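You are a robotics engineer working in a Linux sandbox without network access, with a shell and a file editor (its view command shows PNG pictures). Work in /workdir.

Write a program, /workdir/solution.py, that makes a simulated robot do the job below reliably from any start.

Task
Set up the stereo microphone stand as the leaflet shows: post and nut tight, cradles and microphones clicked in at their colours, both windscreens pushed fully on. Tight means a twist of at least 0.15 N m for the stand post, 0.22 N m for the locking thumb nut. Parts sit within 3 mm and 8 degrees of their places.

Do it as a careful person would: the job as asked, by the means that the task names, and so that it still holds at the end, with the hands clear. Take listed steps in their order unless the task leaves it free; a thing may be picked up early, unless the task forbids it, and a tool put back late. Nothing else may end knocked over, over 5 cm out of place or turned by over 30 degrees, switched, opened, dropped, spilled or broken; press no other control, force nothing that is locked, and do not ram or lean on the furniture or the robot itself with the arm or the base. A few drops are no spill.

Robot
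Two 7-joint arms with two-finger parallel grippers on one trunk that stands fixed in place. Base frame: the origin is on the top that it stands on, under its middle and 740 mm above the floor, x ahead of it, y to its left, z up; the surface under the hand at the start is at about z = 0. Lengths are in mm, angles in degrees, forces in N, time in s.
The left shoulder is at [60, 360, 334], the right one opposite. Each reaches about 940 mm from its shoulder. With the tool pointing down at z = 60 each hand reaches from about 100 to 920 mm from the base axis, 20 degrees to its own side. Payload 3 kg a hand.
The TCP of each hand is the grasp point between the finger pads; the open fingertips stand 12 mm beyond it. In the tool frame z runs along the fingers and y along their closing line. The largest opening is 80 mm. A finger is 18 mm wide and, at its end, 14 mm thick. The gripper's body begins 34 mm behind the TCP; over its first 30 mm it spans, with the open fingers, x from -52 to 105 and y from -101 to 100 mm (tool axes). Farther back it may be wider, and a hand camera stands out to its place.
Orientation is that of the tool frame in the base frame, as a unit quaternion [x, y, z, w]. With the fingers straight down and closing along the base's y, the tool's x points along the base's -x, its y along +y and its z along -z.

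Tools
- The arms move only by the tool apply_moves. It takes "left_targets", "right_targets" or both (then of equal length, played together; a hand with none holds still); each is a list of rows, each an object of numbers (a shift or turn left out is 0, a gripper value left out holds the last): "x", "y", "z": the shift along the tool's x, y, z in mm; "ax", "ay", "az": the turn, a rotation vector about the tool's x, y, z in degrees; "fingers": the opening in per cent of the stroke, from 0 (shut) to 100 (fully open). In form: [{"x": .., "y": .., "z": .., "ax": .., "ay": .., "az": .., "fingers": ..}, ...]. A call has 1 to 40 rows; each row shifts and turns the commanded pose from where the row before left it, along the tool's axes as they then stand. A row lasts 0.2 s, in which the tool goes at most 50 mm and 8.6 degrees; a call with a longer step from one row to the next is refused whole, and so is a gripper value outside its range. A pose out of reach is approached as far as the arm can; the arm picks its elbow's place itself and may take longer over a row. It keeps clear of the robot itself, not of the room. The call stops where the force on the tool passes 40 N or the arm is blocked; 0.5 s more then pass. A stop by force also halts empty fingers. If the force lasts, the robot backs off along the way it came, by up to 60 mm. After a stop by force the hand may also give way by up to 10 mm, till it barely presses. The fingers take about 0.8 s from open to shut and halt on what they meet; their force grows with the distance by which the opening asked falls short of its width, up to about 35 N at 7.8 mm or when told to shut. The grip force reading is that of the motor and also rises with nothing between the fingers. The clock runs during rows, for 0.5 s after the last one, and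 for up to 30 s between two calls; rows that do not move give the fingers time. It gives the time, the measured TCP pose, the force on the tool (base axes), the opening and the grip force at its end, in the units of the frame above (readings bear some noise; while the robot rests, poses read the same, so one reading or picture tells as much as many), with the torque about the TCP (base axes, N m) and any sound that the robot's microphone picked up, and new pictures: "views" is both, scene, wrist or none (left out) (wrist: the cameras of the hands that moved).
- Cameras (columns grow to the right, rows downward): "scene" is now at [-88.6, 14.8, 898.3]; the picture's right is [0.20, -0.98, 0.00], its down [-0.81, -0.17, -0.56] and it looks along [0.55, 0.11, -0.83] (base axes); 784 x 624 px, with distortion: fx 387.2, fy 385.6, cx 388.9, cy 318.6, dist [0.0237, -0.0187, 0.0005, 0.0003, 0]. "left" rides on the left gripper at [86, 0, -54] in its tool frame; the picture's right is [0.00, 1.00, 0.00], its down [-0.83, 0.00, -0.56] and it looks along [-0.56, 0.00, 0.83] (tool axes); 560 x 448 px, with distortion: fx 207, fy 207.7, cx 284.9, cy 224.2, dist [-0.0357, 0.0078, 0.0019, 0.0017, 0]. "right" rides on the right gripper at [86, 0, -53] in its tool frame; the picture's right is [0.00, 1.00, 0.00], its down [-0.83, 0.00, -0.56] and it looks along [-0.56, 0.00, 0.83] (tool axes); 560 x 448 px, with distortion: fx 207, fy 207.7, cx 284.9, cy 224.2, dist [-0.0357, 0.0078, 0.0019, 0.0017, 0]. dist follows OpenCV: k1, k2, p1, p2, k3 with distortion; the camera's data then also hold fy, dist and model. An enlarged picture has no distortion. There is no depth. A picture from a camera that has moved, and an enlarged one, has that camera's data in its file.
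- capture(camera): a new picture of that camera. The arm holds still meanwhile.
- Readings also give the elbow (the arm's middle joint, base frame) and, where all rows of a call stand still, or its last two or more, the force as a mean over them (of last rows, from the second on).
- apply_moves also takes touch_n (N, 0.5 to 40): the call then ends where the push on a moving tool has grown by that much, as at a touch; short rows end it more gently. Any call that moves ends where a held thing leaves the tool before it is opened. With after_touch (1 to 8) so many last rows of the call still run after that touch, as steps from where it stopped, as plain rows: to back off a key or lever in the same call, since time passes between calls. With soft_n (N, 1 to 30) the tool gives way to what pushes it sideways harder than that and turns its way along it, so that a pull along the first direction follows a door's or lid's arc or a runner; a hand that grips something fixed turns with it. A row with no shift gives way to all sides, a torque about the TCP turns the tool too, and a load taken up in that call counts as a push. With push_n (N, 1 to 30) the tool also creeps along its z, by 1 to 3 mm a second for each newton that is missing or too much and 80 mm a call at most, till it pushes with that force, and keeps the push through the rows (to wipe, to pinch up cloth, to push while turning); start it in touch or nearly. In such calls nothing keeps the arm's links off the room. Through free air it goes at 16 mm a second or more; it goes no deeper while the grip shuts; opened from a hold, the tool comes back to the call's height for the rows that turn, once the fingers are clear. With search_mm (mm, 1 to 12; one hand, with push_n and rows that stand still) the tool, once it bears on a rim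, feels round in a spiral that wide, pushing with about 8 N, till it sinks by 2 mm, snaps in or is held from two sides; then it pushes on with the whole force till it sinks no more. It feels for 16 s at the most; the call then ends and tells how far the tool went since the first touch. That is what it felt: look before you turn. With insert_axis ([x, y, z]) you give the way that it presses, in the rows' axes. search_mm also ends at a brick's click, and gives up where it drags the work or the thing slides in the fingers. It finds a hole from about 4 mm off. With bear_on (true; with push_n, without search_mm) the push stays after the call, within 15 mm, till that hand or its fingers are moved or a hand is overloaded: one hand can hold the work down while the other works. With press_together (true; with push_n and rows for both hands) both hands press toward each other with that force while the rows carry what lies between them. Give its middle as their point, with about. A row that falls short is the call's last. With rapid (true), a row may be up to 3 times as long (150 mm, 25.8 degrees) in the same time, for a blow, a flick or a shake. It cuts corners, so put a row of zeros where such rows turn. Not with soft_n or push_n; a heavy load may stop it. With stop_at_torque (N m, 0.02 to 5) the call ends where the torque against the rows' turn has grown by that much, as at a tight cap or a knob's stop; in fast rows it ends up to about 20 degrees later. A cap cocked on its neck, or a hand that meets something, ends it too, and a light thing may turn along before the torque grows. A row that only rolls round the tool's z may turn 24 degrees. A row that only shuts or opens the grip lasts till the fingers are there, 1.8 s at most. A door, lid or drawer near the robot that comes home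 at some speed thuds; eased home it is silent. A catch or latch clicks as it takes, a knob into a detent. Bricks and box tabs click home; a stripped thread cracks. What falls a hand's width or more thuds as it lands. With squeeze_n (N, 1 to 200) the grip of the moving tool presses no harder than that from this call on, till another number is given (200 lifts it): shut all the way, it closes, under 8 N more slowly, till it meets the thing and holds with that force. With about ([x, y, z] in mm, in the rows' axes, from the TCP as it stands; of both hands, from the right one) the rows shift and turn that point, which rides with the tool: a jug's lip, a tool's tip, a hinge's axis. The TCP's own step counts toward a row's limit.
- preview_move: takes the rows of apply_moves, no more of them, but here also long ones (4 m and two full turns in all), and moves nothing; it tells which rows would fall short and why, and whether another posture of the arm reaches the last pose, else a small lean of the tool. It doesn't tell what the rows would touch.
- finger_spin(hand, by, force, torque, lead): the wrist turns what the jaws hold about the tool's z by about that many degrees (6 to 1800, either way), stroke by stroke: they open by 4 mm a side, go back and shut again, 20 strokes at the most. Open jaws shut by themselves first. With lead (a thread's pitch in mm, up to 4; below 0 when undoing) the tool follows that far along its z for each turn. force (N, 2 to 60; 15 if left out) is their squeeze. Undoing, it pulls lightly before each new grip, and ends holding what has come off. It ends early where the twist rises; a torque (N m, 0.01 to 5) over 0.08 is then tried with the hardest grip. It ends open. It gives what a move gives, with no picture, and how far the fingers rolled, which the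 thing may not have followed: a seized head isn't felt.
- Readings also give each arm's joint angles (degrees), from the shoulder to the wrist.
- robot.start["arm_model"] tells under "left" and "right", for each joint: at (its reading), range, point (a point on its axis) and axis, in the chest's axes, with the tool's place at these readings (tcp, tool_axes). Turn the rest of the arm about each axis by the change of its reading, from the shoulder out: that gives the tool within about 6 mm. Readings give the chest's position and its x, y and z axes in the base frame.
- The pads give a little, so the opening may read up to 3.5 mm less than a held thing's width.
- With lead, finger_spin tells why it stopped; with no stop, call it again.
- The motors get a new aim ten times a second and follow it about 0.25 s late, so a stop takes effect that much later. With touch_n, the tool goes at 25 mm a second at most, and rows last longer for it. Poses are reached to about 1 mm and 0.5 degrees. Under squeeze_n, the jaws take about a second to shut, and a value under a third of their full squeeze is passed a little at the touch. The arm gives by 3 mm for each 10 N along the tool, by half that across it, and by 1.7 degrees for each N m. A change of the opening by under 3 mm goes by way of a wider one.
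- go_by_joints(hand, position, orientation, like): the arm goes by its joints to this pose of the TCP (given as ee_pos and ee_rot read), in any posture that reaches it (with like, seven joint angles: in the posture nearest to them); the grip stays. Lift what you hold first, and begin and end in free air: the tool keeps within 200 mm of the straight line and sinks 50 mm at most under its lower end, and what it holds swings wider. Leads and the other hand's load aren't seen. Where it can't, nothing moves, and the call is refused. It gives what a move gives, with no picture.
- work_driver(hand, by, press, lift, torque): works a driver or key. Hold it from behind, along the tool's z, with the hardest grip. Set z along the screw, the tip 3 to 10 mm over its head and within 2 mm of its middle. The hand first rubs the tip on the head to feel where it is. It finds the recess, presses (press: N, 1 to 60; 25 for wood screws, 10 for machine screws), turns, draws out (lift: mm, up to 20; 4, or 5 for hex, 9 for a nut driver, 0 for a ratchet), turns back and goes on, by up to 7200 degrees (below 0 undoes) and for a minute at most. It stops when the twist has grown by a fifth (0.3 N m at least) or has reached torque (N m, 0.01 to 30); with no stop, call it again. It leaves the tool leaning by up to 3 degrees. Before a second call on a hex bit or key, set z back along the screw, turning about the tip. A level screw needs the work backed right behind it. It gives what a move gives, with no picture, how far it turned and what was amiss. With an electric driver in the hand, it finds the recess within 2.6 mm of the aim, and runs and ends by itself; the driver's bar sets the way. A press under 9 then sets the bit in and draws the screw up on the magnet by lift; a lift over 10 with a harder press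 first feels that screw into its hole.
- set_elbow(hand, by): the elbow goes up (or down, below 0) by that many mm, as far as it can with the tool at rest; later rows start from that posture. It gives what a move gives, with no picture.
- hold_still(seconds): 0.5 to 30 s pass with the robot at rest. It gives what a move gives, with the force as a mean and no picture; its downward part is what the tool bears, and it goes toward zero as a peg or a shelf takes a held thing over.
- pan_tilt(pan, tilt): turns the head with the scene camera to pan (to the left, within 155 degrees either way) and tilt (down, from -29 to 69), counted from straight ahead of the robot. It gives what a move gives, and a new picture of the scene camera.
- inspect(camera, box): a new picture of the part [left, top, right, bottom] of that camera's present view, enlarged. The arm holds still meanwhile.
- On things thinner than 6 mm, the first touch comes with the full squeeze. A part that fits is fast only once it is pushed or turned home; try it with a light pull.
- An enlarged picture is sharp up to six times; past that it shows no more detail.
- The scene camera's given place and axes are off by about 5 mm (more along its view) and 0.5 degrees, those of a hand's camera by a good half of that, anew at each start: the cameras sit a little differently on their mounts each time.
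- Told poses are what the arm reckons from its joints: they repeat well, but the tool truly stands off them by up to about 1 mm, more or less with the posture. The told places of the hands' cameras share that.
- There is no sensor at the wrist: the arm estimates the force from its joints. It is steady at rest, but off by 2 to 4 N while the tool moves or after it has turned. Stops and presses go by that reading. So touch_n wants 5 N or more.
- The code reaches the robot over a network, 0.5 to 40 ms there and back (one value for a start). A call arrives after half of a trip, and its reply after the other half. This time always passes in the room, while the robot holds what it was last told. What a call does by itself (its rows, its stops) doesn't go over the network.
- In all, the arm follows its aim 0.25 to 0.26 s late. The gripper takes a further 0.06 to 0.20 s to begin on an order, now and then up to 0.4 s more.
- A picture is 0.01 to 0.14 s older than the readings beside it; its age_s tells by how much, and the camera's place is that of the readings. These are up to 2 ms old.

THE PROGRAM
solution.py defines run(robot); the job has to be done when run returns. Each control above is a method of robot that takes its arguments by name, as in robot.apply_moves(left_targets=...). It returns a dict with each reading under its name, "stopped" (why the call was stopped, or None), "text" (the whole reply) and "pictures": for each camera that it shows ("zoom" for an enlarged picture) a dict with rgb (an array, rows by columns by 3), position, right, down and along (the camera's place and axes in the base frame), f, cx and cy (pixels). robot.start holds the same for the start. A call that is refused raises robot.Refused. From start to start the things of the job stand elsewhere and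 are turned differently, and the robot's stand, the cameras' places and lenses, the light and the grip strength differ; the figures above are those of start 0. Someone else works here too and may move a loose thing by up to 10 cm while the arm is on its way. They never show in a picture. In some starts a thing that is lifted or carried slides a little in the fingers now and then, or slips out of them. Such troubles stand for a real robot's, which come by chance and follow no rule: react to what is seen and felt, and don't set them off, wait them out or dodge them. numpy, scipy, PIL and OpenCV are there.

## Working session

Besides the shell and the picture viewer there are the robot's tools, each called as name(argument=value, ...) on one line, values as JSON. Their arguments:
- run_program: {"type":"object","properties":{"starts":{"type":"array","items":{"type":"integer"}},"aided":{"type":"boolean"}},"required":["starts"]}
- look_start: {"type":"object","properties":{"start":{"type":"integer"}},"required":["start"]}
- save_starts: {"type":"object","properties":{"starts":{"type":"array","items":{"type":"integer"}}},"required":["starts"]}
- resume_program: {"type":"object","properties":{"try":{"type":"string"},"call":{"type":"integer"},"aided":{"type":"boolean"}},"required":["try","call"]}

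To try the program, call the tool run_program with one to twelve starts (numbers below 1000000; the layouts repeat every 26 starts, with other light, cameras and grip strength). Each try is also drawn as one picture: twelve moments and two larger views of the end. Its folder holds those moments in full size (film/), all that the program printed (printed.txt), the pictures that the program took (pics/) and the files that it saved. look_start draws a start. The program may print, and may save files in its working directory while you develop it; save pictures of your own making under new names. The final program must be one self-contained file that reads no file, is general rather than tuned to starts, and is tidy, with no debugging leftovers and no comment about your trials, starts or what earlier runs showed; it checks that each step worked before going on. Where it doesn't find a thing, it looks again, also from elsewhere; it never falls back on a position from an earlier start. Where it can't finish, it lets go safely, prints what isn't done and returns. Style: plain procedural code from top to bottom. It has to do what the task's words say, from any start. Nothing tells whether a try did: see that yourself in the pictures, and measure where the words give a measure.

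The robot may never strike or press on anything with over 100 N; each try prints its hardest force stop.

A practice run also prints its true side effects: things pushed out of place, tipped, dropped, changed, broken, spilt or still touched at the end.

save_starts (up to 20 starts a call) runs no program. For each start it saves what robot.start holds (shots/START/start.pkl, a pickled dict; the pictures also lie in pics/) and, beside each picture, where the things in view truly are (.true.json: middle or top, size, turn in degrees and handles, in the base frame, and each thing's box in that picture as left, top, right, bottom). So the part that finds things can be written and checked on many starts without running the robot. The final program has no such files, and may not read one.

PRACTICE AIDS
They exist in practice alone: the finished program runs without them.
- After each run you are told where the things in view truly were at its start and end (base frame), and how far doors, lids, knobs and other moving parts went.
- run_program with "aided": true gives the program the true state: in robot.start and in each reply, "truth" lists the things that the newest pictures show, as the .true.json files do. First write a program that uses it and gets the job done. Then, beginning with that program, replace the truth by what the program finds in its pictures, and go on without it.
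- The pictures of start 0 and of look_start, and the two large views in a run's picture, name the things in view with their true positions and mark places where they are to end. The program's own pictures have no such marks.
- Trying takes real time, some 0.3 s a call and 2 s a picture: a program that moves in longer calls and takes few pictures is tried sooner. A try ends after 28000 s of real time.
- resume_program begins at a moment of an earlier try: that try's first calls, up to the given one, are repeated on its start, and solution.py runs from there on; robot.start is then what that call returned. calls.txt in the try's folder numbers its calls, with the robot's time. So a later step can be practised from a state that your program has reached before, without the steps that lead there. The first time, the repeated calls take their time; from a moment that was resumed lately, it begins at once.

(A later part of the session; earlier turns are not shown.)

run_program(starts=[61,62,63,64,65,66,67,68,69,70,71,72], aided=true)

```text
start 61: the program ran to its end; ended at 1108 s after 682 calls; force stops 0; side effects: none; picture: runs/029_start61/film.png
truly, at the start (base frame, mm): microphone stand foot middle [474.0, 44.0, 30.0], turned -11.0 degrees; damping ring middle [595.0, 280.0, 14.0], turned 35.0 degrees; stereo bar middle [409.0, 247.0, 31.0], turned 89.0 degrees; foam windscreen middle [420.0, -270.0, 32.0], turned 90.0 degrees; foam windscreen middle [421.0, -210.0, 32.0], turned 90.0 degrees; stand post middle [400.0, -143.0, 71.0], turned 89.0 degrees; locking thumb nut middle [654.0, 204.0, 17.0], turned 126.0 degrees; microphone cradle middle [475.0, 272.0, 28.0], turned 56.0 degrees; white banded microphone middle [578.0,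 -163.0, 24.0], turned -35.0 degrees; microphone cradle middle [514.0, 205.0, 28.0], turned -104.0 degrees; red banded microphone middle [561.0, -296.0, 24.0], turned -91.0 degrees; microphone caddy middle [490.0, -204.0, 19.0], turned 89.0 degrees; bar rest middle [409.0, 247.0, 15.0], turned 89.0 degrees; microphone project board middle [512.0, 16.0, 5.0], turned 89.0 degrees; green patch plug middle [371.0, -421.0, 7.0], turned 71.0 degrees; green patch plug middle [371.0, -469.0, 7.0], turned -71.0 degrees
truly, at the end (base frame, mm): microphone stand foot middle [474.0, 43.0, 30.0], turned -11.0 degrees; damping ring middle [474.0, 43.0, 134.0], turned -5.0 degrees; stereo bar middle [475.0, 43.0, 148.0], turned -26.0 degrees; foam windscreen middle [518.0, -40.0, 179.0], turned -26.0 degrees; foam windscreen middle [383.0, 25.0, 179.0], turned -26.0 degrees; stand post middle [474.0, 43.0, 96.0], turned 110.0 degrees; locking thumb nut middle [474.0, 43.0, 154.0], turned 85.0 degrees; microphone cradle middle [407.0, 75.0, 166.0], turned -26.0 degrees; white banded microphone middle [406.0, 73.0, 180.0], turned -26.0 degrees; microphone cradle middle [542.0, 10.0, 166.0], turned -26.0 degrees; red banded microphone middle [541.0, 8.0, 180.0], turned -26.0 degrees; green patch plug middle [371.0, -421.0, 7.0], turned 71.0 degrees; green patch plug middle [371.0, -469.0, 7.0], turned -71.0 degrees; bar rest middle [410.0, 247.0, 15.0], turned 89.0 degrees; green synthesiser lead middle [262.0, -445.0, 3.0]; microphone caddy middle [489.0, -204.0, 19.0], turned 90.0 degrees
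The post is on.
The ring is on.
The bar is on.
The nut is on.
The red cradle is on.
The white cradle is on.
The red microphone is on.
The white microphone is on.
The first windscreen is on.
Setback: the second windscreen is not where it was.
The second windscreen is on.
The stand is set up.
calls 682 clock 1107.9 real 2447 cpu 154

start 62: the program ran to its end; ended at 821 s after 451 calls; force stops 0; side effects: none; picture: runs/029_start62/film.png
truly, at the start (base frame, mm): microphone stand foot middle [471.0, 73.0, 30.0], turned 90.0 degrees; damping ring middle [576.0, 129.0, 14.0], turned 121.0 degrees; stereo bar middle [402.0, 304.0, 31.0], turned 90.0 degrees; foam windscreen middle [415.0, -213.0, 32.0], turned 90.0 degrees; foam windscreen middle [415.0, -153.0, 32.0], turned 90.0 degrees; stand post middle [395.0, -86.0, 71.0], turned 90.0 degrees; locking thumb nut middle [630.0, 258.0, 17.0], turned -114.0 degrees; microphone cradle middle [484.0, 411.0, 28.0], turned -39.0 degrees; white banded microphone middle [570.0, -105.0, 24.0], turned -50.0 degrees; microphone cradle middle [520.0, 324.0, 28.0], turned 129.0 degrees; red banded microphone middle [568.0, -268.0, 23.0], turned 16.0 degrees; bar rest middle [402.0, 304.0, 15.0], turned 90.0 degrees; microphone caddy middle [484.0, -147.0, 19.0], turned 90.0 degrees; microphone project board middle [506.0, 73.0, 5.0], turned 90.0 degrees; green patch plug middle [371.0, -371.0, 7.0], turned 71.0 degrees; microphone stand leaflet middle [215.0, 25.0, 133.0], turned 87.0 degrees
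truly, at the end (base frame, mm): microphone stand foot middle [470.0, 72.0, 30.0], turned 89.0 degrees; damping ring middle [470.0, 73.0, 134.0], turned 101.0 degrees; stereo bar middle [471.0, 72.0, 148.0], turned -33.0 degrees; foam windscreen middle [415.0, -213.0, 32.0], turned 90.0 degrees; foam windscreen middle [415.0, -154.0, 32.0], turned 90.0 degrees; stand post middle [470.0, 72.0, 96.0], turned 92.0 degrees; locking thumb nut middle [470.0, 72.0, 154.0], turned -168.0 degrees; microphone cradle middle [408.0, 113.0, 166.0], turned 147.0 degrees; white banded microphone middle [570.0, -105.0, 24.0], turned -50.0 degrees; microphone cradle middle [557.0, 275.0, 23.0], turned 131.0 degrees; red banded microphone middle [568.0, -268.0, 23.0], turned 16.0 degrees; green patch plug middle [371.0, -419.0, 7.0], turned -71.0 degrees; green patch plug middle [371.0, -371.0, 7.0], turned 71.0 degrees; bar rest middle [402.0, 304.0, 15.0], turned 90.0 degrees; green synthesiser lead middle [262.0, -395.0, 3.0]; microphone caddy middle [484.0, -147.0, 19.0], turned 90.0 degrees
The post is on.
The ring is on.
The bar is on.
The nut is on.
Setback: the left arm stopped: stopped in row 2 (left hand): the held thing left the tool; the commanded pose is now the measured one.
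The white cradle is on.
Setback: the red cradle is not where it was.
Setback: the red cradle is not where it was.
Setback: the red cradle has moved.
Setback: the left arm stopped: stopped in row 11 (left hand): the force on the tool changed by as much as was asked; the commanded pose now lies on the row's line, as far along as the tool got.
Setback: the left arm does not reach [553. 272.  87.].
Setback: the left arm stopped: stopped in row 10 (left hand): the force on the tool changed by as much as was asked; the commanded pose now lies on the row's line, as far along as the tool got.
Not done: red cradle, red microphone, white microphone, first windscreen, second windscreen.
calls 451 clock 821.2 real 1751 cpu 162

start 63: the program ran to its end; ended at 1106 s after 693 calls; force stops 0; side effects: none; picture: runs/029_start63/film.png
truly, at the start (base frame, mm): microphone stand foot middle [546.0, -44.0, 30.0], turned -97.0 degrees; damping ring middle [648.0, 130.0, 14.0], turned 96.0 degrees; stereo bar middle [398.0, 200.0, 31.0], turned 90.0 degrees; foam windscreen middle [414.0, -317.0, 32.0], turned 90.0 degrees; foam windscreen middle [414.0, -257.0, 32.0], turned 90.0 degrees; stand post middle [393.0, -190.0, 71.0], turned 90.0 degrees; locking thumb nut middle [594.0, 191.0, 17.0], turned -65.0 degrees; microphone cradle middle [470.0, 224.0, 28.0], turned -40.0 degrees; white banded microphone middle [598.0, -224.0, 24.0], turned 33.0 degrees; microphone cradle middle [469.0, 73.0, 28.0], turned -110.0 degrees; red banded microphone middle [529.0, -426.0, 19.0], turned 74.0 degrees; microphone caddy middle [483.0, -250.0, 19.0], turned 90.0 degrees; bar rest middle [398.0, 200.0, 15.0], turned 90.0 degrees; green patch plug middle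 [371.0, -471.0, 7.0], turned 71.0 degrees; green patch plug middle [371.0, -519.0, 7.0], turned -71.0 degrees; microphone project board middle [503.0, -30.0, 5.0], turned 90.0 degrees
truly, at the end (base frame, mm): microphone stand foot middle [545.0, -45.0, 30.0], turned -97.0 degrees; damping ring middle [545.0, -45.0, 134.0], turned 147.0 degrees; stereo bar middle [546.0, -46.0, 148.0], turned -11.0 degrees; foam windscreen middle [609.0, -116.0, 179.0], turned -11.0 degrees; foam windscreen middle [461.0, -86.0, 179.0], turned -11.0 degrees; stand post middle [545.0, -45.0, 96.0], turned 93.0 degrees; locking thumb nut middle [545.0, -45.0, 154.0], turned -115.0 degrees; microphone cradle middle [472.0, -31.0, 166.0], turned -11.0 degrees; white banded microphone middle [472.0, -33.0, 180.0], turned -11.0 degrees; microphone cradle middle [619.0, -61.0, 166.0], turned -11.0 degrees; red banded microphone middle [619.0, -63.0, 180.0], turned -11.0 degrees; green patch plug middle [371.0, -471.0, 7.0], turned 71.0 degrees; green patch plug middle [371.0, -519.0, 7.0], turned -71.0 degrees; microphone caddy middle [483.0, -250.0, 19.0], turned 90.0 degrees; green synthesiser lead middle [262.0, -495.0, 3.0]; bar rest middle [398.0, 200.0, 15.0], turned 90.0 degrees
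The post is on.
Setback: the ring has moved.
The ring is on.
The bar is on.
The nut is on.
The red cradle is on.
The white cradle is on.
The red microphone is on.
The white microphone is on.
The first windscreen is on.
The second windscreen is on.
The stand is set up.
calls 693 clock 1106.2 real 2425 cpu 131

start 64: the program ran to its end; ended at 1011 s after 584 calls; force stops 0; side effects: none; picture: runs/029_start64/film.png
truly, at the start (base frame, mm): microphone stand foot middle [522.0, 35.0, 30.0], turned 90.0 degrees; damping ring middle [525.0, 184.0, 14.0], turned 170.0 degrees; stereo bar middle [450.0, 264.0, 31.0], turned 90.0 degrees; foam windscreen middle [470.0, -252.0, 32.0], turned 91.0 degrees; foam windscreen middle [470.0, -192.0, 32.0], turned 91.0 degrees; stand post middle [448.0, -126.0, 71.0], turned 90.0 degrees; locking thumb nut middle [584.0, 147.0, 17.0], turned -179.0 degrees; microphone cradle middle [559.0, 369.0, 28.0], turned -17.0 degrees; white banded microphone middle [596.0, -188.0, 31.0], turned 90.0 degrees; microphone cradle middle [545.0, 302.0, 28.0], turned 38.0 degrees; red banded microphone middle [591.0, -360.0, 19.0], turned 72.0 degrees; bar rest middle [450.0, 264.0, 15.0], turned 90.0 degrees; microphone project board middle [557.0, 35.0, 5.0], turned 90.0 degrees; microphone caddy middle [539.0, -185.0, 19.0], turned 90.0 degrees; green patch plug middle [421.0, -421.0, 7.0], turned 71.0 degrees; green patch plug middle [421.0, -469.0, 7.0], turned -71.0 degrees
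truly, at the end (base frame, mm): microphone stand foot middle [522.0, 34.0, 30.0], turned 91.0 degrees; damping ring middle [523.0, 35.0, 134.0], turned 176.0 degrees; stereo bar middle [523.0, 34.0, 148.0], turned -26.0 degrees; foam windscreen middle [432.0, 16.0, 179.0], turned -26.0 degrees; foam windscreen middle [567.0, -48.0, 180.0], turned -26.0 degrees; stand post middle [522.0, 34.0, 96.0], turned 101.0 degrees; locking thumb nut middle [522.0, 34.0, 154.0], turned -163.0 degrees; microphone cradle middle [456.0, 67.0, 166.0], turned -26.0 degrees; white banded microphone middle [455.0, 65.0, 180.0], turned -26.0 degrees; microphone cradle middle [591.0, 2.0, 166.0], turned -26.0 degrees; red banded microphone middle [590.0, 0.0, 180.0], turned -26.0 degrees; green patch plug middle [421.0, -421.0, 7.0], turned 71.0 degrees; green patch plug middle [421.0, -469.0, 7.0], turned -71.0 degrees; green synthesiser lead middle [312.0, -445.0, 3.0]; bar rest middle [450.0, 264.0, 15.0], turned 90.0 degrees; microphone caddy middle [539.0, -184.0, 19.0], turned 90.0 degrees
The post is on.
The ring is on.
The bar is on.
The nut is on.
The red cradle is on.
The white cradle is on.
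The red microphone is on.
The white microphone is on.
The first windscreen is on.
Setback: the second windscreen is not where it was.
The second windscreen is on.
The stand is set up.
calls 584 clock 1011.3 real 2275 cpu 131

start 65: the program ran to its end; ended at 1190 s after 700 calls; force stops 0; side effects: none; picture: runs/029_start65/film.png
truly, at the start (base frame, mm): microphone stand foot middle [518.0, 70.0, 30.0], turned 90.0 degrees; damping ring middle [410.0, 176.0, 14.0], turned -103.0 degrees; stereo bar middle [448.0, 300.0, 31.0], turned 90.0 degrees; foam windscreen middle [464.0, -217.0, 32.0], turned 90.0 degrees; foam windscreen middle [464.0, -157.0, 32.0], turned 90.0 degrees; stand post middle [443.0, -90.0, 71.0], turned 90.0 degrees; locking thumb nut middle [704.0, 215.0, 17.0], turned -43.0 degrees; microphone cradle middle [557.0, 290.0, 28.0], turned 76.0 degrees; white banded microphone middle [583.0, -108.0, 24.0], turned 120.0 degrees; microphone cradle middle [536.0, 211.0, 28.0], turned -112.0 degrees; red banded microphone middle [693.0, -194.0, 19.0], turned -176.0 degrees; microphone caddy middle [533.0, -150.0, 19.0], turned 90.0 degrees; microphone project board middle [553.0, 70.0, 5.0], turned 90.0 degrees; microphone stand leaflet middle [267.0, 78.0, 133.0], turned 94.0 degrees; bar rest middle [448.0, 300.0, 15.0], turned 90.0 degrees; green patch plug middle [421.0, -371.0, 7.0], turned 71.0 degrees
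truly, at the end (base frame, mm): microphone stand foot middle [518.0, 69.0, 30.0], turned 89.0 degrees; damping ring middle [519.0, 69.0, 134.0], turned 25.0 degrees; stereo bar middle [519.0, 69.0, 148.0], turned -22.0 degrees; foam windscreen middle [429.0, 45.0, 179.0], turned -22.0 degrees; foam windscreen middle [568.0, -11.0, 179.0], turned -22.0 degrees; stand post middle [518.0, 69.0, 96.0], turned 97.0 degrees; locking thumb nut middle [518.0, 69.0, 154.0], turned -74.0 degrees; microphone cradle middle [450.0, 97.0, 166.0], turned -22.0 degrees; white banded microphone middle [449.0, 95.0, 180.0], turned -22.0 degrees; microphone cradle middle [589.0, 41.0, 166.0], turned -22.0 degrees; red banded microphone middle [588.0, 39.0, 180.0], turned -22.0 degrees; green patch plug middle [421.0, -419.0, 7.0], turned -71.0 degrees; green patch plug middle [421.0, -371.0, 7.0], turned 71.0 degrees; bar rest middle [448.0, 300.0, 15.0], turned 90.0 degrees; green synthesiser lead middle [312.0, -395.0, 3.0]; microphone caddy middle [533.0, -150.0, 19.0], turned 90.0 degrees
The post is on.
The ring is on.
The bar is on.
The nut is on.
The red cradle is on.
The white cradle is on.
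The red microphone is on.
The white microphone is on.
The first windscreen is on.
The second windscreen is on.
The stand is set up.
calls 700 clock 1190.5 real 2713 cpu 226

start 66: the program ran to its end; ended at 993 s after 616 calls; force stops 0; side effects: none; picture: runs/029_start66/film.png
truly, at the start (base frame, mm): microphone stand foot middle [638.0, 70.0, 30.0], turned -147.0 degrees; damping ring middle [700.0, 225.0, 14.0], turned 110.0 degrees; stereo bar middle [448.0, 300.0, 31.0], turned 90.0 degrees; foam windscreen middle [464.0, -217.0, 32.0], turned 90.0 degrees; foam windscreen middle [464.0, -157.0, 32.0], turned 90.0 degrees; stand post middle [443.0, -90.0, 71.0], turned 90.0 degrees; locking thumb nut middle [625.0, 328.0, 17.0], turned -41.0 degrees; microphone cradle middle [551.0, 363.0, 28.0], turned 41.0 degrees; white banded microphone middle [580.0, -120.0, 24.0], turned -99.0 degrees; microphone cradle middle [551.0, 235.0, 28.0], turned -1.0 degrees; red banded microphone middle [575.0, -255.0, 23.0], turned 1.0 degrees; bar rest middle [448.0, 300.0, 15.0], turned 90.0 degrees; microphone caddy middle [533.0, -150.0, 19.0], turned 90.0 degrees; microphone project board middle [553.0, 70.0, 5.0], turned 90.0 degrees; microphone stand leaflet middle [280.0, 46.0, 133.0], turned 90.0 degrees; green patch plug middle [421.0, -371.0, 7.0], turned 71.0 degrees
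truly, at the end (base frame, mm): microphone stand foot middle [637.0, 69.0, 30.0], turned -149.0 degrees; damping ring middle [637.0, 68.0, 134.0], turned 95.0 degrees; stereo bar middle [637.0, 69.0, 148.0], turned -16.0 degrees; foam windscreen middle [550.0, 35.0, 179.0], turned -16.0 degrees; foam windscreen middle [694.0, -6.0, 179.0], turned -16.0 degrees; stand post middle [637.0, 69.0, 96.0], turned 95.0 degrees; locking thumb nut middle [637.0, 69.0, 154.0], turned -97.0 degrees; microphone cradle middle [565.0, 89.0, 166.0], turned -16.0 degrees; white banded microphone middle [564.0, 87.0, 180.0], turned -16.0 degrees; microphone cradle middle [709.0, 48.0, 166.0], turned -16.0 degrees; red banded microphone middle [709.0, 46.0, 180.0], turned -16.0 degrees; green patch plug middle [421.0, -419.0, 7.0], turned -71.0 degrees; green patch plug middle [421.0, -371.0, 7.0], turned 71.0 degrees; bar rest middle [448.0, 300.0, 15.0], turned 90.0 degrees; green synthesiser lead middle [312.0, -395.0, 3.0]; microphone caddy middle [533.0, -151.0, 19.0], turned 90.0 degrees
The post is on.
The ring is on.
The bar is on.
The nut is on.
The red cradle is on.
The white cradle is on.
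The red microphone is on.
The white microphone is on.
The first windscreen is on.
The second windscreen is on.
The stand is set up.
calls 616 clock 992.5 real 2246 cpu 131

start 67: the program ran to its end; ended at 821 s after 464 calls; force stops 0; side effects: none; picture: runs/029_start67/film.png
truly, at the start (base frame, mm): microphone stand foot middle [434.0, 100.0, 30.0], turned 4.0 degrees; damping ring middle [640.0, 17.0, 14.0], turned -169.0 degrees; stereo bar middle [398.0, 300.0, 31.0], turned 90.0 degrees; foam windscreen middle [414.0, -217.0, 32.0], turned 90.0 degrees; foam windscreen middle [414.0, -157.0, 32.0], turned 90.0 degrees; stand post middle [393.0, -90.0, 71.0], turned 90.0 degrees; locking thumb nut middle [536.0, 289.0, 17.0], turned -77.0 degrees; microphone cradle middle [474.0, 412.0, 28.0], turned 131.0 degrees; white banded microphone middle [529.0, -118.0, 24.0], turned -96.0 degrees; microphone cradle middle [488.0, 275.0, 28.0], turned 90.0 degrees; red banded microphone middle [521.0, -265.0, 19.0], turned -84.0 degrees; bar rest middle [398.0, 300.0, 15.0], turned 90.0 degrees; microphone project board middle [503.0, 70.0, 5.0], turned 90.0 degrees; microphone caddy middle [483.0, -150.0, 19.0], turned 90.0 degrees; green patch plug middle [371.0, -371.0, 7.0], turned 71.0 degrees; microphone stand leaflet middle [214.0, 86.0, 133.0], turned 87.0 degrees
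truly, at the end (base frame, mm): microphone stand foot middle [433.0, 99.0, 30.0], turned 4.0 degrees; damping ring middle [434.0, 99.0, 134.0], turned -167.0 degrees; stereo bar middle [433.0, 98.0, 148.0], turned -30.0 degrees; foam windscreen middle [414.0, -217.0, 32.0], turned 90.0 degrees; foam windscreen middle [414.0, -157.0, 32.0], turned 90.0 degrees; stand post middle [433.0, 99.0, 96.0], turned 89.0 degrees; locking thumb nut middle [433.0, 99.0, 154.0], turned -130.0 degrees; microphone cradle middle [368.0, 136.0, 166.0], turned -30.0 degrees; white banded microphone middle [367.0, 135.0, 180.0], turned -29.0 degrees; microphone cradle middle [498.0, 60.0, 166.0], turned -30.0 degrees; red banded microphone middle [521.0, -265.0, 19.0], turned -84.0 degrees; green patch plug middle [371.0, -419.0, 7.0], turned -71.0 degrees; green patch plug middle [371.0, -371.0, 7.0], turned 71.0 degrees; bar rest middle [398.0, 300.0, 15.0], turned 90.0 degrees; green synthesiser lead middle [262.0, -395.0, 3.0]; microphone caddy middle [483.0, -150.0, 19.0], turned 90.0 degrees
The post is on.
The ring is on.
The bar is on.
The nut is on.
The red cradle is on.
The white cradle is on.
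Setback: the right hand has no room to take the red microphone.
Setback: the right arm stopped: stopped in row 3 (right hand): the held thing left the tool; the commanded pose is now the measured one.
Setback: the right hand has no room to take the red microphone.
The white microphone is on.
Setback: the right hand has no room to take the red microphone.
Setback: the right hand has no room to take the red microphone.
Setback: the right hand has no room to take the red microphone.
Setback: the right hand has no room to take the red microphone.
Setback: the right hand has no room to take the red microphone.
Not done: red microphone, first windscreen, second windscreen.
calls 464 clock 820.9 real 1891 cpu 173

start 68: the program ran to its end; ended at 1098 s after 678 calls; force stops 0; side effects: none; picture: runs/029_start68/film.png
truly, at the start (base frame, mm): microphone stand foot middle [526.0, 4.0, 30.0], turned 94.0 degrees; damping ring middle [550.0, 186.0, 14.0], turned 59.0 degrees; stereo bar middle [353.0, 216.0, 31.0], turned 91.0 degrees; foam windscreen middle [375.0, -301.0, 32.0], turned 91.0 degrees; foam windscreen middle [375.0, -241.0, 32.0], turned 91.0 degrees; stand post middle [353.0, -174.0, 71.0], turned 91.0 degrees; locking thumb nut middle [577.0, 134.0, 17.0], turned -1.0 degrees; microphone cradle middle [475.0, 333.0, 28.0], turned -64.0 degrees; white banded microphone middle [537.0, -195.0, 24.0], turned -142.0 degrees; microphone cradle middle [467.0, 171.0, 28.0], turned 53.0 degrees; red banded microphone middle [501.0, -296.0, 31.0], turned 91.0 degrees; microphone caddy middle [444.0, -233.0, 19.0], turned 91.0 degrees; microphone project board middle [461.0, -13.0, 5.0], turned 91.0 degrees; green patch plug middle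 [321.0, -471.0, 7.0], turned 71.0 degrees; bar rest middle [353.0, 216.0, 15.0], turned 91.0 degrees; green patch plug middle [321.0, -519.0, 7.0], turned -71.0 degrees
truly, at the end (base frame, mm): microphone stand foot middle [525.0, 3.0, 30.0], turned 94.0 degrees; damping ring middle [525.0, 3.0, 134.0], turned 40.0 degrees; stereo bar middle [525.0, 3.0, 148.0], turned -19.0 degrees; foam windscreen middle [436.0, -26.0, 179.0], turned -19.0 degrees; foam windscreen middle [579.0, -74.0, 179.0], turned -18.0 degrees; stand post middle [525.0, 3.0, 96.0], turned 104.0 degrees; locking thumb nut middle [525.0, 3.0, 154.0], turned 2.0 degrees; microphone cradle middle [454.0, 27.0, 166.0], turned -19.0 degrees; white banded microphone middle [454.0, 26.0, 180.0], turned -19.0 degrees; microphone cradle middle [596.0, -21.0, 166.0], turned -19.0 degrees; red banded microphone middle [596.0, -23.0, 180.0], turned -18.0 degrees; green patch plug middle [321.0, -471.0, 7.0], turned 71.0 degrees; green patch plug middle [321.0, -519.0, 7.0], turned -71.0 degrees; microphone caddy middle [443.0, -234.0, 19.0], turned 91.0 degrees; bar rest middle [353.0, 216.0, 15.0], turned 91.0 degrees; green synthesiser lead middle [212.0, -495.0, 3.0]
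The post is on.
The ring is on.
The bar is on.
The nut is on.
The red cradle is on.
The white cradle is on.
The red microphone is on.
The white microphone is on.
The first windscreen is on.
The second windscreen is on.
The stand is set up.
calls 678 clock 1098.1 real 2625 cpu 179

start 69: the program ran to its end; ended at 572 s after 364 calls; force stops 0; side effects: none; picture: runs/029_start69/film.png
truly, at the start (base frame, mm): microphone stand foot middle [521.0, -3.0, 30.0], turned 155.0 degrees; damping ring middle [637.0, 169.0, 14.0], turned -83.0 degrees; stereo bar middle [404.0, 220.0, 31.0], turned 90.0 degrees; foam windscreen middle [423.0, -297.0, 32.0], turned 91.0 degrees; foam windscreen middle [423.0, -237.0, 32.0], turned 91.0 degrees; stand post middle [402.0, -170.0, 71.0], turned 90.0 degrees; locking thumb nut middle [583.0, 227.0, 17.0], turned 37.0 degrees; microphone cradle middle [499.0, 302.0, 28.0], turned -20.0 degrees; white banded microphone middle [548.0, -192.0, 24.0], turned -13.0 degrees; microphone cradle middle [514.0, 203.0, 28.0], turned 86.0 degrees; red banded microphone middle [643.0, -290.0, 19.0], turned 176.0 degrees; microphone caddy middle [492.0, -230.0, 19.0], turned 90.0 degrees; microphone project board middle [511.0, -10.0, 5.0], turned 90.0 degrees; microphone stand leaflet middle [212.0, -59.0, 133.0], turned 92.0 degrees; bar rest middle [404.0, 220.0, 15.0], turned 90.0 degrees; green patch plug middle [371.0, -471.0, 7.0], turned 71.0 degrees
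truly, at the end (base frame, mm): microphone stand foot middle [519.0, -4.0, 30.0], turned 155.0 degrees; damping ring middle [518.0, -4.0, 134.0], turned -70.0 degrees; stereo bar middle [519.0, -4.0, 148.0], turned -17.0 degrees; foam windscreen middle [423.0, -297.0, 32.0], turned 91.0 degrees; foam windscreen middle [423.0, -237.0, 32.0], turned 91.0 degrees; stand post middle [519.0, -4.0, 96.0], turned 104.0 degrees; locking thumb nut middle [567.0, 215.0, 25.0], turned 130.0 degrees; microphone cradle middle [499.0, 302.0, 28.0], turned -20.0 degrees; white banded microphone middle [548.0, -192.0, 24.0], turned -13.0 degrees; microphone cradle middle [514.0, 203.0, 28.0], turned 86.0 degrees; red banded microphone middle [643.0, -290.0, 19.0], turned 176.0 degrees; green patch plug middle [371.0, -471.0, 7.0], turned 71.0 degrees; green patch plug middle [371.0, -519.0, 7.0], turned -71.0 degrees; green synthesiser lead middle [262.0, -495.0, 3.0]; microphone caddy middle [492.0, -230.0, 19.0], turned 90.0 degrees; bar rest middle [404.0, 220.0, 15.0], turned 90.0 degrees
Setback: the right arm stopped: stopped in row 1 (right hand): the held thing left the tool; the commanded pose is now the measured one.
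The post is on.
The ring is on.
The bar is on.
Setback: the nut cannot be put on as it is held.
Setback: the right arm stopped: stopped in row 1 (left hand): the held thing left the tool; the commanded pose is now the measured one.
Setback: the nut is not to be seen.
Setback: the nut is not to be seen.
Setback: the nut is not to be seen.
Setback: the nut is not to be seen.
Setback: the nut is not to be seen.
Setback: the nut is not to be seen.
Not done: nut, red cradle, white cradle, red microphone, white microphone, first windscreen, second windscreen.
calls 364 clock 571.7 real 1517 cpu 185

start 70: the program ran to its end; ended at 1044 s after 646 calls; force stops 0; side effects: none; picture: runs/029_start70/film.png
truly, at the start (base frame, mm): microphone stand foot middle [411.0, -20.0, 30.0], turned -53.0 degrees; damping ring middle [426.0, 334.0, 14.0], turned 38.0 degrees; stereo bar middle [348.0, 200.0, 31.0], turned 90.0 degrees; foam windscreen middle [364.0, -317.0, 32.0], turned 90.0 degrees; foam windscreen middle [364.0, -257.0, 32.0], turned 90.0 degrees; stand post middle [343.0, -190.0, 71.0], turned 90.0 degrees; locking thumb nut middle [552.0, 201.0, 17.0], turned -32.0 degrees; microphone cradle middle [410.0, 229.0, 28.0], turned 84.0 degrees; white banded microphone middle [433.0, -264.0, 24.0], turned 6.0 degrees; microphone cradle middle [415.0, 122.0, 28.0], turned -101.0 degrees; red banded microphone middle [496.0, -414.0, 19.0], turned -155.0 degrees; microphone caddy middle [433.0, -250.0, 19.0], turned 90.0 degrees; microphone project board middle [453.0, -30.0, 5.0], turned 90.0 degrees; green patch plug middle [321.0, -471.0, 7.0], turned 71.0 degrees; bar rest middle [348.0, 200.0, 15.0], turned 90.0 degrees; green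 patch plug middle [321.0, -519.0, 7.0], turned -71.0 degrees
truly, at the end (base frame, mm): microphone stand foot middle [409.0, -20.0, 30.0], turned -58.0 degrees; stereo bar middle [409.0, -20.0, 148.0], turned -39.0 degrees; foam windscreen middle [364.0, -317.0, 32.0], turned 90.0 degrees; foam windscreen middle [364.0, -257.0, 32.0], turned 90.0 degrees; stand post middle [409.0, -20.0, 96.0], turned 104.0 degrees; locking thumb nut middle [409.0, -20.0, 154.0], turned -81.0 degrees; microphone cradle middle [551.0, 188.0, 28.0], turned 120.0 degrees; white banded microphone middle [433.0, -264.0, 24.0], turned 6.0 degrees; microphone cradle middle [420.0, 168.0, 23.0], turned -103.0 degrees; red banded microphone middle [496.0, -414.0, 19.0], turned -155.0 degrees; green patch plug middle [321.0, -471.0, 7.0], turned 71.0 degrees; green patch plug middle [321.0, -519.0, 7.0], turned -71.0 degrees; microphone caddy middle [433.0, -250.0, 19.0], turned 90.0 degrees; green synthesiser lead middle [212.0, -495.0, 3.0]; bar rest middle [348.0, 200.0, 15.0], turned 90.0 degrees
The post is on.
Setback: the ring has moved.
The ring is on.
The bar is on.
The nut is on.
Setback: the left arm stopped: stopped in row 1 (left hand): the held thing left the tool; the commanded pose is now the measured one.
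Setback: the bar is not seen in its place.
Setback: the left hand has met something.
Setback: the bar is not seen in its place.
Setback: the red cradle is not where it was.
Setback: the bar is not seen in its place.
Setback: the red cradle is not where it was.
Setback: the bar is not seen in its place.
Setback: the red cradle has moved.
Setback: the bar is not seen in its place.
Setback: the red cradle is not where it was.
Setback: the bar is not seen in its place.
Setback: the red cradle is not where it was.
Not done: red cradle, white cradle, red microphone, white microphone, first windscreen, second windscreen.
calls 646 clock 1043.7 real 2110 cpu 151

start 71: the program ran to its end; ended at 1123 s after 677 calls; force stops 0; side effects: none; picture: runs/029_start71/film.png
truly, at the start (base frame, mm): microphone stand foot middle [542.0, 17.0, 30.0], turned 144.0 degrees; damping ring middle [600.0, 352.0, 14.0], turned 115.0 degrees; stereo bar middle [448.0, 250.0, 31.0], turned 90.0 degrees; foam windscreen middle [464.0, -267.0, 32.0], turned 90.0 degrees; foam windscreen middle [464.0, -207.0, 32.0], turned 90.0 degrees; stand post middle [443.0, -140.0, 71.0], turned 90.0 degrees; locking thumb nut middle [691.0, 142.0, 17.0], turned 93.0 degrees; microphone cradle middle [546.0, 256.0, 28.0], turned 126.0 degrees; white banded microphone middle [586.0, -166.0, 24.0], turned 168.0 degrees; microphone cradle middle [548.0, 154.0, 28.0], turned 61.0 degrees; red banded microphone middle [590.0, -264.0, 31.0], turned 90.0 degrees; microphone caddy middle [533.0, -200.0, 19.0], turned 90.0 degrees; bar rest middle [448.0, 250.0, 15.0], turned 90.0 degrees; green patch plug middle [421.0, -421.0, 7.0], turned 71.0 degrees; microphone project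 board middle [553.0, 20.0, 5.0], turned 90.0 degrees; green patch plug middle [421.0, -469.0, 7.0], turned -71.0 degrees
truly, at the end (base frame, mm): microphone stand foot middle [542.0, 16.0, 30.0], turned 143.0 degrees; damping ring middle [543.0, 17.0, 134.0], turned 69.0 degrees; stereo bar middle [543.0, 16.0, 148.0], turned -16.0 degrees; foam windscreen middle [599.0, -59.0, 179.0], turned -17.0 degrees; foam windscreen middle [455.0, -16.0, 179.0], turned -17.0 degrees; stand post middle [542.0, 16.0, 96.0], turned 103.0 degrees; locking thumb nut middle [542.0, 16.0, 154.0], turned 55.0 degrees; microphone cradle middle [471.0, 37.0, 166.0], turned -16.0 degrees; white banded microphone middle [470.0, 35.0, 180.0], turned -17.0 degrees; microphone cradle middle [615.0, -5.0, 166.0], turned -17.0 degrees; red banded microphone middle [614.0, -7.0, 180.0], turned -17.0 degrees; green patch plug middle [421.0, -421.0, 7.0], turned 71.0 degrees; green patch plug middle [421.0, -469.0, 7.0], turned -71.0 degrees; green synthesiser lead middle [312.0, -445.0, 3.0]; bar rest middle [448.0, 250.0, 15.0], turned 90.0 degrees; microphone caddy middle [533.0, -198.0, 19.0], turned 90.0 degrees
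The post is on.
The ring is on.
The bar is on.
The nut is on.
The red cradle is on.
The white cradle is on.
Setback: the fingers did not close on the part alone.
Setback: the white microphone cannot be put on as it is held.
The red microphone is on.
The white microphone is on.
The first windscreen is on.
The second windscreen is on.
The stand is set up.
calls 677 clock 1122.8 real 2460 cpu 131

start 72: the program ran to its end; ended at 1229 s after 747 calls; force stops 0; side effects: none; picture: runs/029_start72/film.png
truly, at the start (base frame, mm): microphone stand foot middle [437.0, 78.0, 30.0], turned -11.0 degrees; damping ring middle [632.0, 116.0, 14.0], turned 113.0 degrees; stereo bar middle [398.0, 300.0, 31.0], turned 90.0 degrees; foam windscreen middle [414.0, -217.0, 32.0], turned 90.0 degrees; foam windscreen middle [414.0, -157.0, 32.0], turned 90.0 degrees; stand post middle [393.0, -90.0, 71.0], turned 90.0 degrees; locking thumb nut middle [601.0, 217.0, 17.0], turned 178.0 degrees; microphone cradle middle [549.0, 395.0, 28.0], turned -34.0 degrees; white banded microphone middle [584.0, -117.0, 24.0], turned -159.0 degrees; microphone cradle middle [467.0, 281.0, 28.0], turned -156.0 degrees; red banded microphone middle [565.0, -270.0, 19.0], turned 103.0 degrees; microphone caddy middle [483.0, -150.0, 19.0], turned 90.0 degrees; bar rest middle [398.0, 300.0, 15.0], turned 90.0 degrees; green patch plug middle [371.0, -371.0, 7.0], turned 71.0 degrees; microphone project board middle [503.0, 70.0, 5.0], turned 90.0 degrees; green patch plug middle [371.0, -419.0, 7.0], turned -71.0 degrees
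truly, at the end (base frame, mm): microphone stand foot middle [437.0, 78.0, 30.0], turned -11.0 degrees; damping ring middle [437.0, 78.0, 134.0], turned 107.0 degrees; stereo bar middle [437.0, 78.0, 148.0], turned -36.0 degrees; foam windscreen middle [465.0, -12.0, 179.0], turned -36.0 degrees; foam windscreen middle [343.0, 76.0, 179.0], turned -36.0 degrees; stand post middle [437.0, 78.0, 96.0], turned 90.0 degrees; locking thumb nut middle [437.0, 78.0, 154.0], turned 136.0 degrees; microphone cradle middle [376.0, 122.0, 166.0], turned -36.0 degrees; white banded microphone middle [375.0, 120.0, 180.0], turned -36.0 degrees; microphone cradle middle [497.0, 34.0, 166.0], turned -36.0 degrees; red banded microphone middle [496.0, 32.0, 180.0], turned -36.0 degrees; green patch plug middle [371.0, -419.0, 7.0], turned -71.0 degrees; green patch plug middle [371.0, -371.0, 7.0], turned 71.0 degrees; bar rest middle [398.0, 300.0, 15.0], turned 90.0 degrees; green synthesiser lead middle [262.0, -395.0, 3.0]; microphone caddy middle [483.0, -150.0, 19.0], turned 90.0 degrees
The post is on.
The ring is on.
The bar is on.
The nut is on.
The red cradle is on.
The white cradle is on.
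The red microphone is on.
The white microphone is on.
The first windscreen is on.
The second windscreen is on.
The stand is set up.
calls 747 clock 1228.6 real 2628 cpu 137
```

```bash
cd /workdir; for s in 62 67 69 70; do echo "== $s"; grep -B5 -A6 ">>> Setback.*left the tool" runs/029_start$s/log.txt | grep -v "=====\|afresh" | cut -c1-190; done
```

```text
== 62
[191 489s]   near red cradle 0.93 [517.7 323.4   8.8] z[0.01 0.   1.  ] xb-51.0 moved [-2.5 -0.5 -0.1]
[191 489s]   plan red cradle left 0.7 [517.8 323.4  37. ] z[ 0.  0. -1.] xb-141.0 (47, 27) 0.0s
[193 491s]   plan red cradle left 0.7 [518.9 323.6  37. ] z[ 0.  0. -1.] xb-141.0 (47, 27) 0.0s
[199 499s]   closed 26.7 [ 0.29  0.24  0.31 -0.25  0.03 -0.03] [-0.9, 2.0, 2.6]
[201 501s]   ! apply_moves ['stopped in row 2 (left hand): the held thing left the tool; the commanded pose is now the measured one']
[201 501s] >>> Setback: the left arm stopped: stopped in row 2 (left hand): the held thing left the tool; the commanded pose is now the measured one.
[207 506s]   TRUE crad[550,282,23]/130/90
[210 511s]   near white cradle 0.92 [482.2 410.5  10.9] z[0. 0. 1.] xb-39.6 moved [-3.1 -1.1  1.8]
[210 511s]   plan white cradle left 0.5 [482.2 410.5  37. ] z[ 0.  0. -1.] xb-129.6 (47, 27) 0.0s
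[212 514s]   plan white cradle left 0.5 [483.4 410.6  37. ] z[ 0.  0. -1.] xb-129.5 (47, 27) 0.0s
== 67
[344 652s]   near white microphone 0.96 [ 530.5 -119.1   23.1] z[-0.99  0.12  0.  ] xb-7.3 moved [-0.1 -0.8 -0.6]
[344 652s]   plan white microphone right 7.2 [ 490.7 -114.3   27.2] z[-0.  0. -1.] xb173.2 (40, 20) 2.5s
[346 657s]   plan white microphone right 6.3 [ 490.8 -114.2   27.8] z[-0.02  0.   -1.  ] xb173.4 (40, 20) 2.1s
[350 665s]   closed 18.9 [-0.3  -0.02 -0.11 -0.06 -0.01 -0.07] [-0.2, 0.5, -0.6]
[352 668s]   ! apply_moves ['stopped in row 3 (right hand): the held thing left the tool; the commanded pose is now the measured one']
[352 668s] >>> Setback: the right arm stopped: stopped in row 3 (right hand): the held thing left the tool; the commanded pose is now the measured one.
[359 674s]   TRUE micr[504,-121,24]/-101/84
[362 698s]   near red microphone 0.91 [ 522.9 -265.4   17.6] z[-0.99 -0.1   0.  ] xb5.2 moved [-0.3  0.1 -0.3]
[362 698s]   plan red microphone right inf None (None, None) 3.0s
[362 698s] >>> Setback: the right hand has no room to take the red microphone.
== 69
[42 116s]   near post 0.73 [ 402.5 -169.9   12. ] z[ 0. -0.  1.] xb-0.0 moved [ 0.8 -1.4 -2. ]
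[42 116s]   plan post right 0.0 [ 402.6 -170.    98. ] z[ 0. -0. -1.] xb-150.0 (43.5, 23.5) 0.0s
[45 119s]   plan post right 0.0 [ 402.5 -170.    98. ] z[-0.  0. -1.] xb-150.0 (43.5, 23.5) 0.0s
[52 127s]   closed 22.6 [ 0.13 -0.21  0.13 -0.36  0.02 -0.14] [-2.1, 0.5, 1.2]
[54 129s]   ! apply_moves ['stopped in row 1 (right hand): the held thing left the tool; the commanded pose is now the measured one']
[54 129s] >>> Setback: the right arm stopped: stopped in row 1 (right hand): the held thing left the tool; the commanded pose is now the measured one.
[60 135s]   TRUE 
[63 157s]   near post 0.73 [ 402.8 -170.4   11.3] z[-0.  0.  1.] xb-0.0 moved [ 1.  -1.4 -2.7]
[63 157s]   plan post right 0.0 [ 402.8 -170.3   95.3] z[-0.  0. -1.] xb-150.0 (43.5, 23.5) 0.0s
[66 160s]   plan post right 0.0 [ 402.5 -170.4   98. ] z[-0.  0. -1.] xb-150.0 (43.5, 23.5) 0.0s
--
[179 376s]   plan nut left 0.8 [582.8 226.8  24. ] z[ 0. -0. -1.] xb-180.0 (51.5, 31.5) 0.0s
[181 377s]   plan nut left 0.8 [582.5 226.8  24. ] z[ 0. -0. -1.] xb-180.0 (51.5, 31.5) 0.0s
[188 386s]   closed 31.0 [0.05 0.43 0.14 0.34 0.23 0.04] [-0.1, 0.6, 0.6]
[189 388s] >>> Setback: the nut cannot be put on as it is held.
[190 388s]   ! apply_moves ['stopped in row 1 (left hand): the held thing left the tool; the commanded pose is now the measured one']
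[190 388s] >>> Setback: the right arm stopped: stopped in row 1 (left hand): the held thing left the tool; the commanded pose is now the measured one.
[196 393s]   TRUE nut[567,215,25]/130/90
[219 417s] >>> Setback: the nut is not to be seen.
== 70
[209 491s]   near red cradle 0.92 [414.1 122.2   9.2] z[-0.  0.  1.] xb78.5 moved [-0.6  1.   0.3]
[209 491s]   plan red cradle left 2.4 [414.1 122.2  37. ] z[-0.  0. -1.] xb168.5 (47, 27) 0.1s
[212 494s]   plan red cradle left 2.3 [414.2 122.4  37. ] z[ 0. -0. -1.] xb168.9 (47, 27) 0.1s
[216 500s]   closed 26.9 [-0.04  0.27 -0.16 -0.13 -0.1  -0.12] [0.4, 0.2, -0.9]
[218 502s]   ! apply_moves ['stopped in row 1 (left hand): the held thing left the tool; the commanded pose is now the measured one']
[218 502s] >>> Setback: the left arm stopped: stopped in row 1 (left hand): the held thing left the tool; the commanded pose is now the measured one.
[224 508s]   TRUE crad[419,164,23]/-104/90
[227 512s]   near white cradle 0.98 [408.  229.1  11.6] z[0.01 0.   1.  ] xb84.1 moved [-1.2  1.5  2.6]
[227 512s]   plan white cradle left 0.2 [408.2 229.1  39.6] z[ 0.  0. -1.] xb174.1 (47, 27) 0.0s
[229 514s]   plan white cradle left 0.2 [408.7 228.9  37. ] z[ 0. -0. -1.] xb174.4 (47, 27) 0.0s
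```

```bash
cd /workdir; for a in "62 199 203" "67 350 354" "69 52 56" "69 188 192" "70 216 220"; do set -- $a; echo "== $1"; awk -v a=$2 -v b=$3 '$1>=a && $1<=b' runs/029_start$1/trace.txt | sed 's/ j .*//; s/apply_ //; s/  */ /g'; done; echo; sed -n '/^\[229 /,/^\[330 /p' runs/029_start70/log.txt | cut -c1-170 | head -42
```

```text
== 62
199 499.0 l [518.6 323.6 35.9] yaw 39.0 lean 0.3 F [-0.9 2. 2.6] w 26.7 35.2
200 500.4 l [518.3 323.1 101.4] yaw 38.9 lean 0.3 F [-0.2 2.5 -0.3] w 0.0 27.9
201 501.2 l [518.9 323.1 113.7] yaw 39.0 lean 0.2 F [-0.3 2.2 0.6] w 0.0 26.9
202 502.8 r [ 450.3 -439.8 332.1] yaw -11.4 lean 0.3 F [-1.8 0.8 -1.3] w 79.7 0.1
203 504.5 l [449.9 439.9 327.4] yaw 11.4 lean 0.3 F [-1.2 1.6 2.8] w 0.0 27.3
== 67
350 665.0 r [ 491.2 -114.1 28.2] yaw -6.5 lean 0.9 F [-0.2 0.5 -0.6] w 18.9 33.9
351 666.4 r [ 491.6 -114. 93.3] yaw -6.7 lean 0.9 F [ 0.5 -1. -0.3] w 20.4 0.1
352 667.5 r [ 492.6 -113.3 167.7] yaw -6.5 lean 0.5 F [-1.8 1. -0.6] w 0.0 26.8
353 668.7 l [450.5 439.8 329.5] yaw 11.7 lean 0.1 F [ 0.4 0.6 -0.4] w 79.9 0.1
354 671.0 r [ 449.6 -440.3 329.7] yaw -11.4 lean 0.5 F [-1.3 -1.4 -0.9] w 0.0 26.7
== 69
52 127.4 r [ 402.2 -170.2 98.2] yaw 30.1 lean 0.4 F [-2.1 0.5 1.2] w 22.6 41.7
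53 128.7 r [ 401.7 -170. 163.3] yaw 30.1 lean 0.1 F [-1. -0.5 1.6] w 0.0 32.5
54 129.4 r [ 402.2 -169.4 163.3] yaw 30.1 lean 0.1 F [0.3 0.4 0.9] w 0.0 32.3
55 130.5 l [450.2 440.5 329.1] yaw 11.5 lean 0.0 F [0.7 0.3 0.8] w 80.0 0.0
56 133.4 r [ 449.2 -439. 330.7] yaw -11.5 lean 0.1 F [-2.3 -1. 1. ] w 0.0 32.5
== 69
188 386.1 l [582.7 227.2 23.9] yaw 0.0 lean 0.4 F [-0.1 0.6 0.6] w 31.0 42.3
189 387.6 l [582.6 227.3 89. ] yaw 0.0 lean 0.4 F [ 0.2 -0.1 0.4] w 0.0 32.8
190 388.3 r [ 450.7 -440.5 328.9] yaw -11.4 lean 0.3 F [-1.3 1.7 -0.7] w 80.0 0.1
191 389.4 r [ 450.7 -440.5 328.9] yaw -11.4 lean 0.3 F [-1.3 1.4 -1. ] w 80.0 0.1
192 391.5 l [450.8 441.2 329.7] yaw 11.4 lean 0.5 F [ 0.2 -0.6 0.3] w 0.0 32.3
== 70
216 500.2 l [414.2 123.5 35.7] yaw -11.0 lean 0.2 F [ 0.4 0.2 -0.9] w 26.9 20.6
217 501.5 l [413.9 123.6 100.7] yaw -11.0 lean 0.2 F [ 1.5 2.6 -1.8] w 0.0 16.8
218 502.3 l [414.2 123.3 101.8] yaw -11.0 lean 0.2 F [ 0. 0.8 -1.1] w 0.0 16.2
219 503.4 r [ 450.6 -440.7 330.2] yaw -11.4 lean 0.3 F [-0.3 2.7 -2.6] w 79.7 0.0
220 505.7 l [449.6 440.8 327.4] yaw 11.5 lean 0.3 F [ 0.4 1.4 -4.1] w 0.0 16.3

[229 514s]   plan white cradle left 0.2 [408.7 228.9  37. ] z[ 0. -0. -1.] xb174.4 (47, 27) 0.0s
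[234 520s]   closed 26.9 [-0.1   0.28  0.34  0.11 -0.12 -0.12] [0.2, 2.5, -0.2]
[239 527s]   close bar 2 0.19 [409.5 -18.3 139.4] z[-0.  0.  1.] xb-32.0 d [ 2.3  9.8  0.2 -0.  -0.  -6.6] 0.5s
[239 527s] >>> Setback: the bar is not seen in its place.
[252 546s]   feed 25 -4 -> -0.2 [549.9 188.3  36.7] z[ 0. -0. -1.] xb-149.9 [-4.4, 5.5, 4.1]
[256 553s] ===== red cradle real 1266
[259 553s]   TRUE crad[551,189,28]/120/0
[260 553s]   afresh red cradle None [0.52, 0.46, 0.37, 0.15, 0.12] 1.7s
[282 578s]   afresh red cradle [419.3 171.2   8.6] z[0.02 0.01 1.  ] xb75.7 [0.61, 0.55, 0.49, 0.45, 0.43] 2.5s
[284 583s]   near red cradle 0.50 [420.6 168.9   8.3] z[0.03 0.   1.  ] xb74.8 moved [ 1.5 -2.3 -0.3]
[284 583s]   plan red cradle left 0.2 [421.2 169.   37. ] z[ 0.  0. -1.] xb164.8 (47, 27) 0.0s
[286 585s]   plan red cradle left 0.5 [419.3 168.5  42.7] z[ 0.01  0.07 -1.  ] xb165.7 (47, 27) 0.0s
[291 591s] >>> Setback: the left hand has met something.
[295 599s] ===== white cradle real 1344
[298 599s]   TRUE crad[420,168,23]/-103/90
[298 599s]   near red cradle 0.44 [411.2 174.6  14.8] z[-0.01 -0.07  1.  ] xb80.7 moved [-8.4  4.1  0. ]
[299 599s]   afresh red cradle None [0.5, 0.49, 0.43, 0.42, 0.19] 1.6s
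[301 604s]   near white cradle 0.94 [549.4 188.4  10.6] z[0. 0. 1.] xb120.3 moved [0.3 1.2 1.8]
[301 604s]   plan white cradle left 0.5 [549.4 188.5  37. ] z[ 0.  0. -1.] xb-149.7 (47, 27) 0.0s
[303 606s]   plan white cradle left 0.5 [549.6 188.3  37. ] z[ 0.  0. -1.] xb-149.7 (47, 27) 0.0s
[309 614s]   closed 26.9 [ 0.18 -0.21 -0.06  0.23 -0.41  0.14] [0.3, -0.6, 0.8]
[315 623s]   close bar 2 0.25 [405.1 -23.6 140.1] z[-0.  0.  1.] xb-36.7 d [  1.4   9.6   0.9   0.   -0.  -11.4] 0.5s
[315 623s] >>> Setback: the bar is not seen in its place.
[328 642s]   feed 25 -4 -> -0.1 [550.  187.7  37.1] z[ 0.01  0.   -1.  ] xb-150.1 [0.7, -0.7, 6.0]
[332 649s] ===== red cradle real 1443
[335 649s]   TRUE 
[336 649s]   afresh red cradle None [0.5, 0.46, 0.44, 0.43, 0.16] 1.7s
[358 675s]   afresh red cradle [420.6 178.9  12.3] z[0.01 0.08 1.  ] xb77.3 [0.66, 0.54, 0.54, 0.5, 0.44] 2.7s
[360 680s]   near red cradle 0.50 [420.7 171.2  12.8] z[0.   0.08 1.  ] xb76.3 moved [-0.1 -7.7  0.5]
[360 680s] >>> Setback: the red cradle is not where it was.
[364 686s] ===== white cradle real 1513
[367 686s]   TRUE 
[368 686s]   afresh red cradle None [0.5, 0.45, 0.45, 0.43, 0.19] 1.9s
[370 691s]   near white cradle 0.94 [549.8 188.1  10.8] z[0. 0. 1.] xb120.3 moved [0.1 1.3 1.9]
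[370 691s]   plan white cradle left 0.5 [549.8 188.1  37. ] z[ 0.  0. -1.] xb-149.7 (47, 27) 0.0s
[372 693s]   plan white cradle left 0.5 [550.3 188.   37. ] z[ 0.  0. -1.] xb-149.7 (47, 27) 0.0s
[380 703s]   closed 26.9 [-0.3   0.66  0.54 -0.01  0.47 -0.29] [-1.0, 1.6, -0.7]
[386 712s]   close bar 2 0.25 [404.7 -24.  140.1] z[-0.  0.  1.] xb-37.1 d [  1.3   9.6   0.8   0.   -0.  -11.7] 0.5s
[386 712s] >>> Setback: the bar is not seen in its place.
[399 730s]   feed 25 -4 -> 0.1 [549.9 188.7  36.5] z[-0.01 -0.   -1.  ] xb-149.7 [-4.3, 2.2, 6.1]
[403 738s] ===== red cradle real 1602
[406 738s]   TRUE 
```

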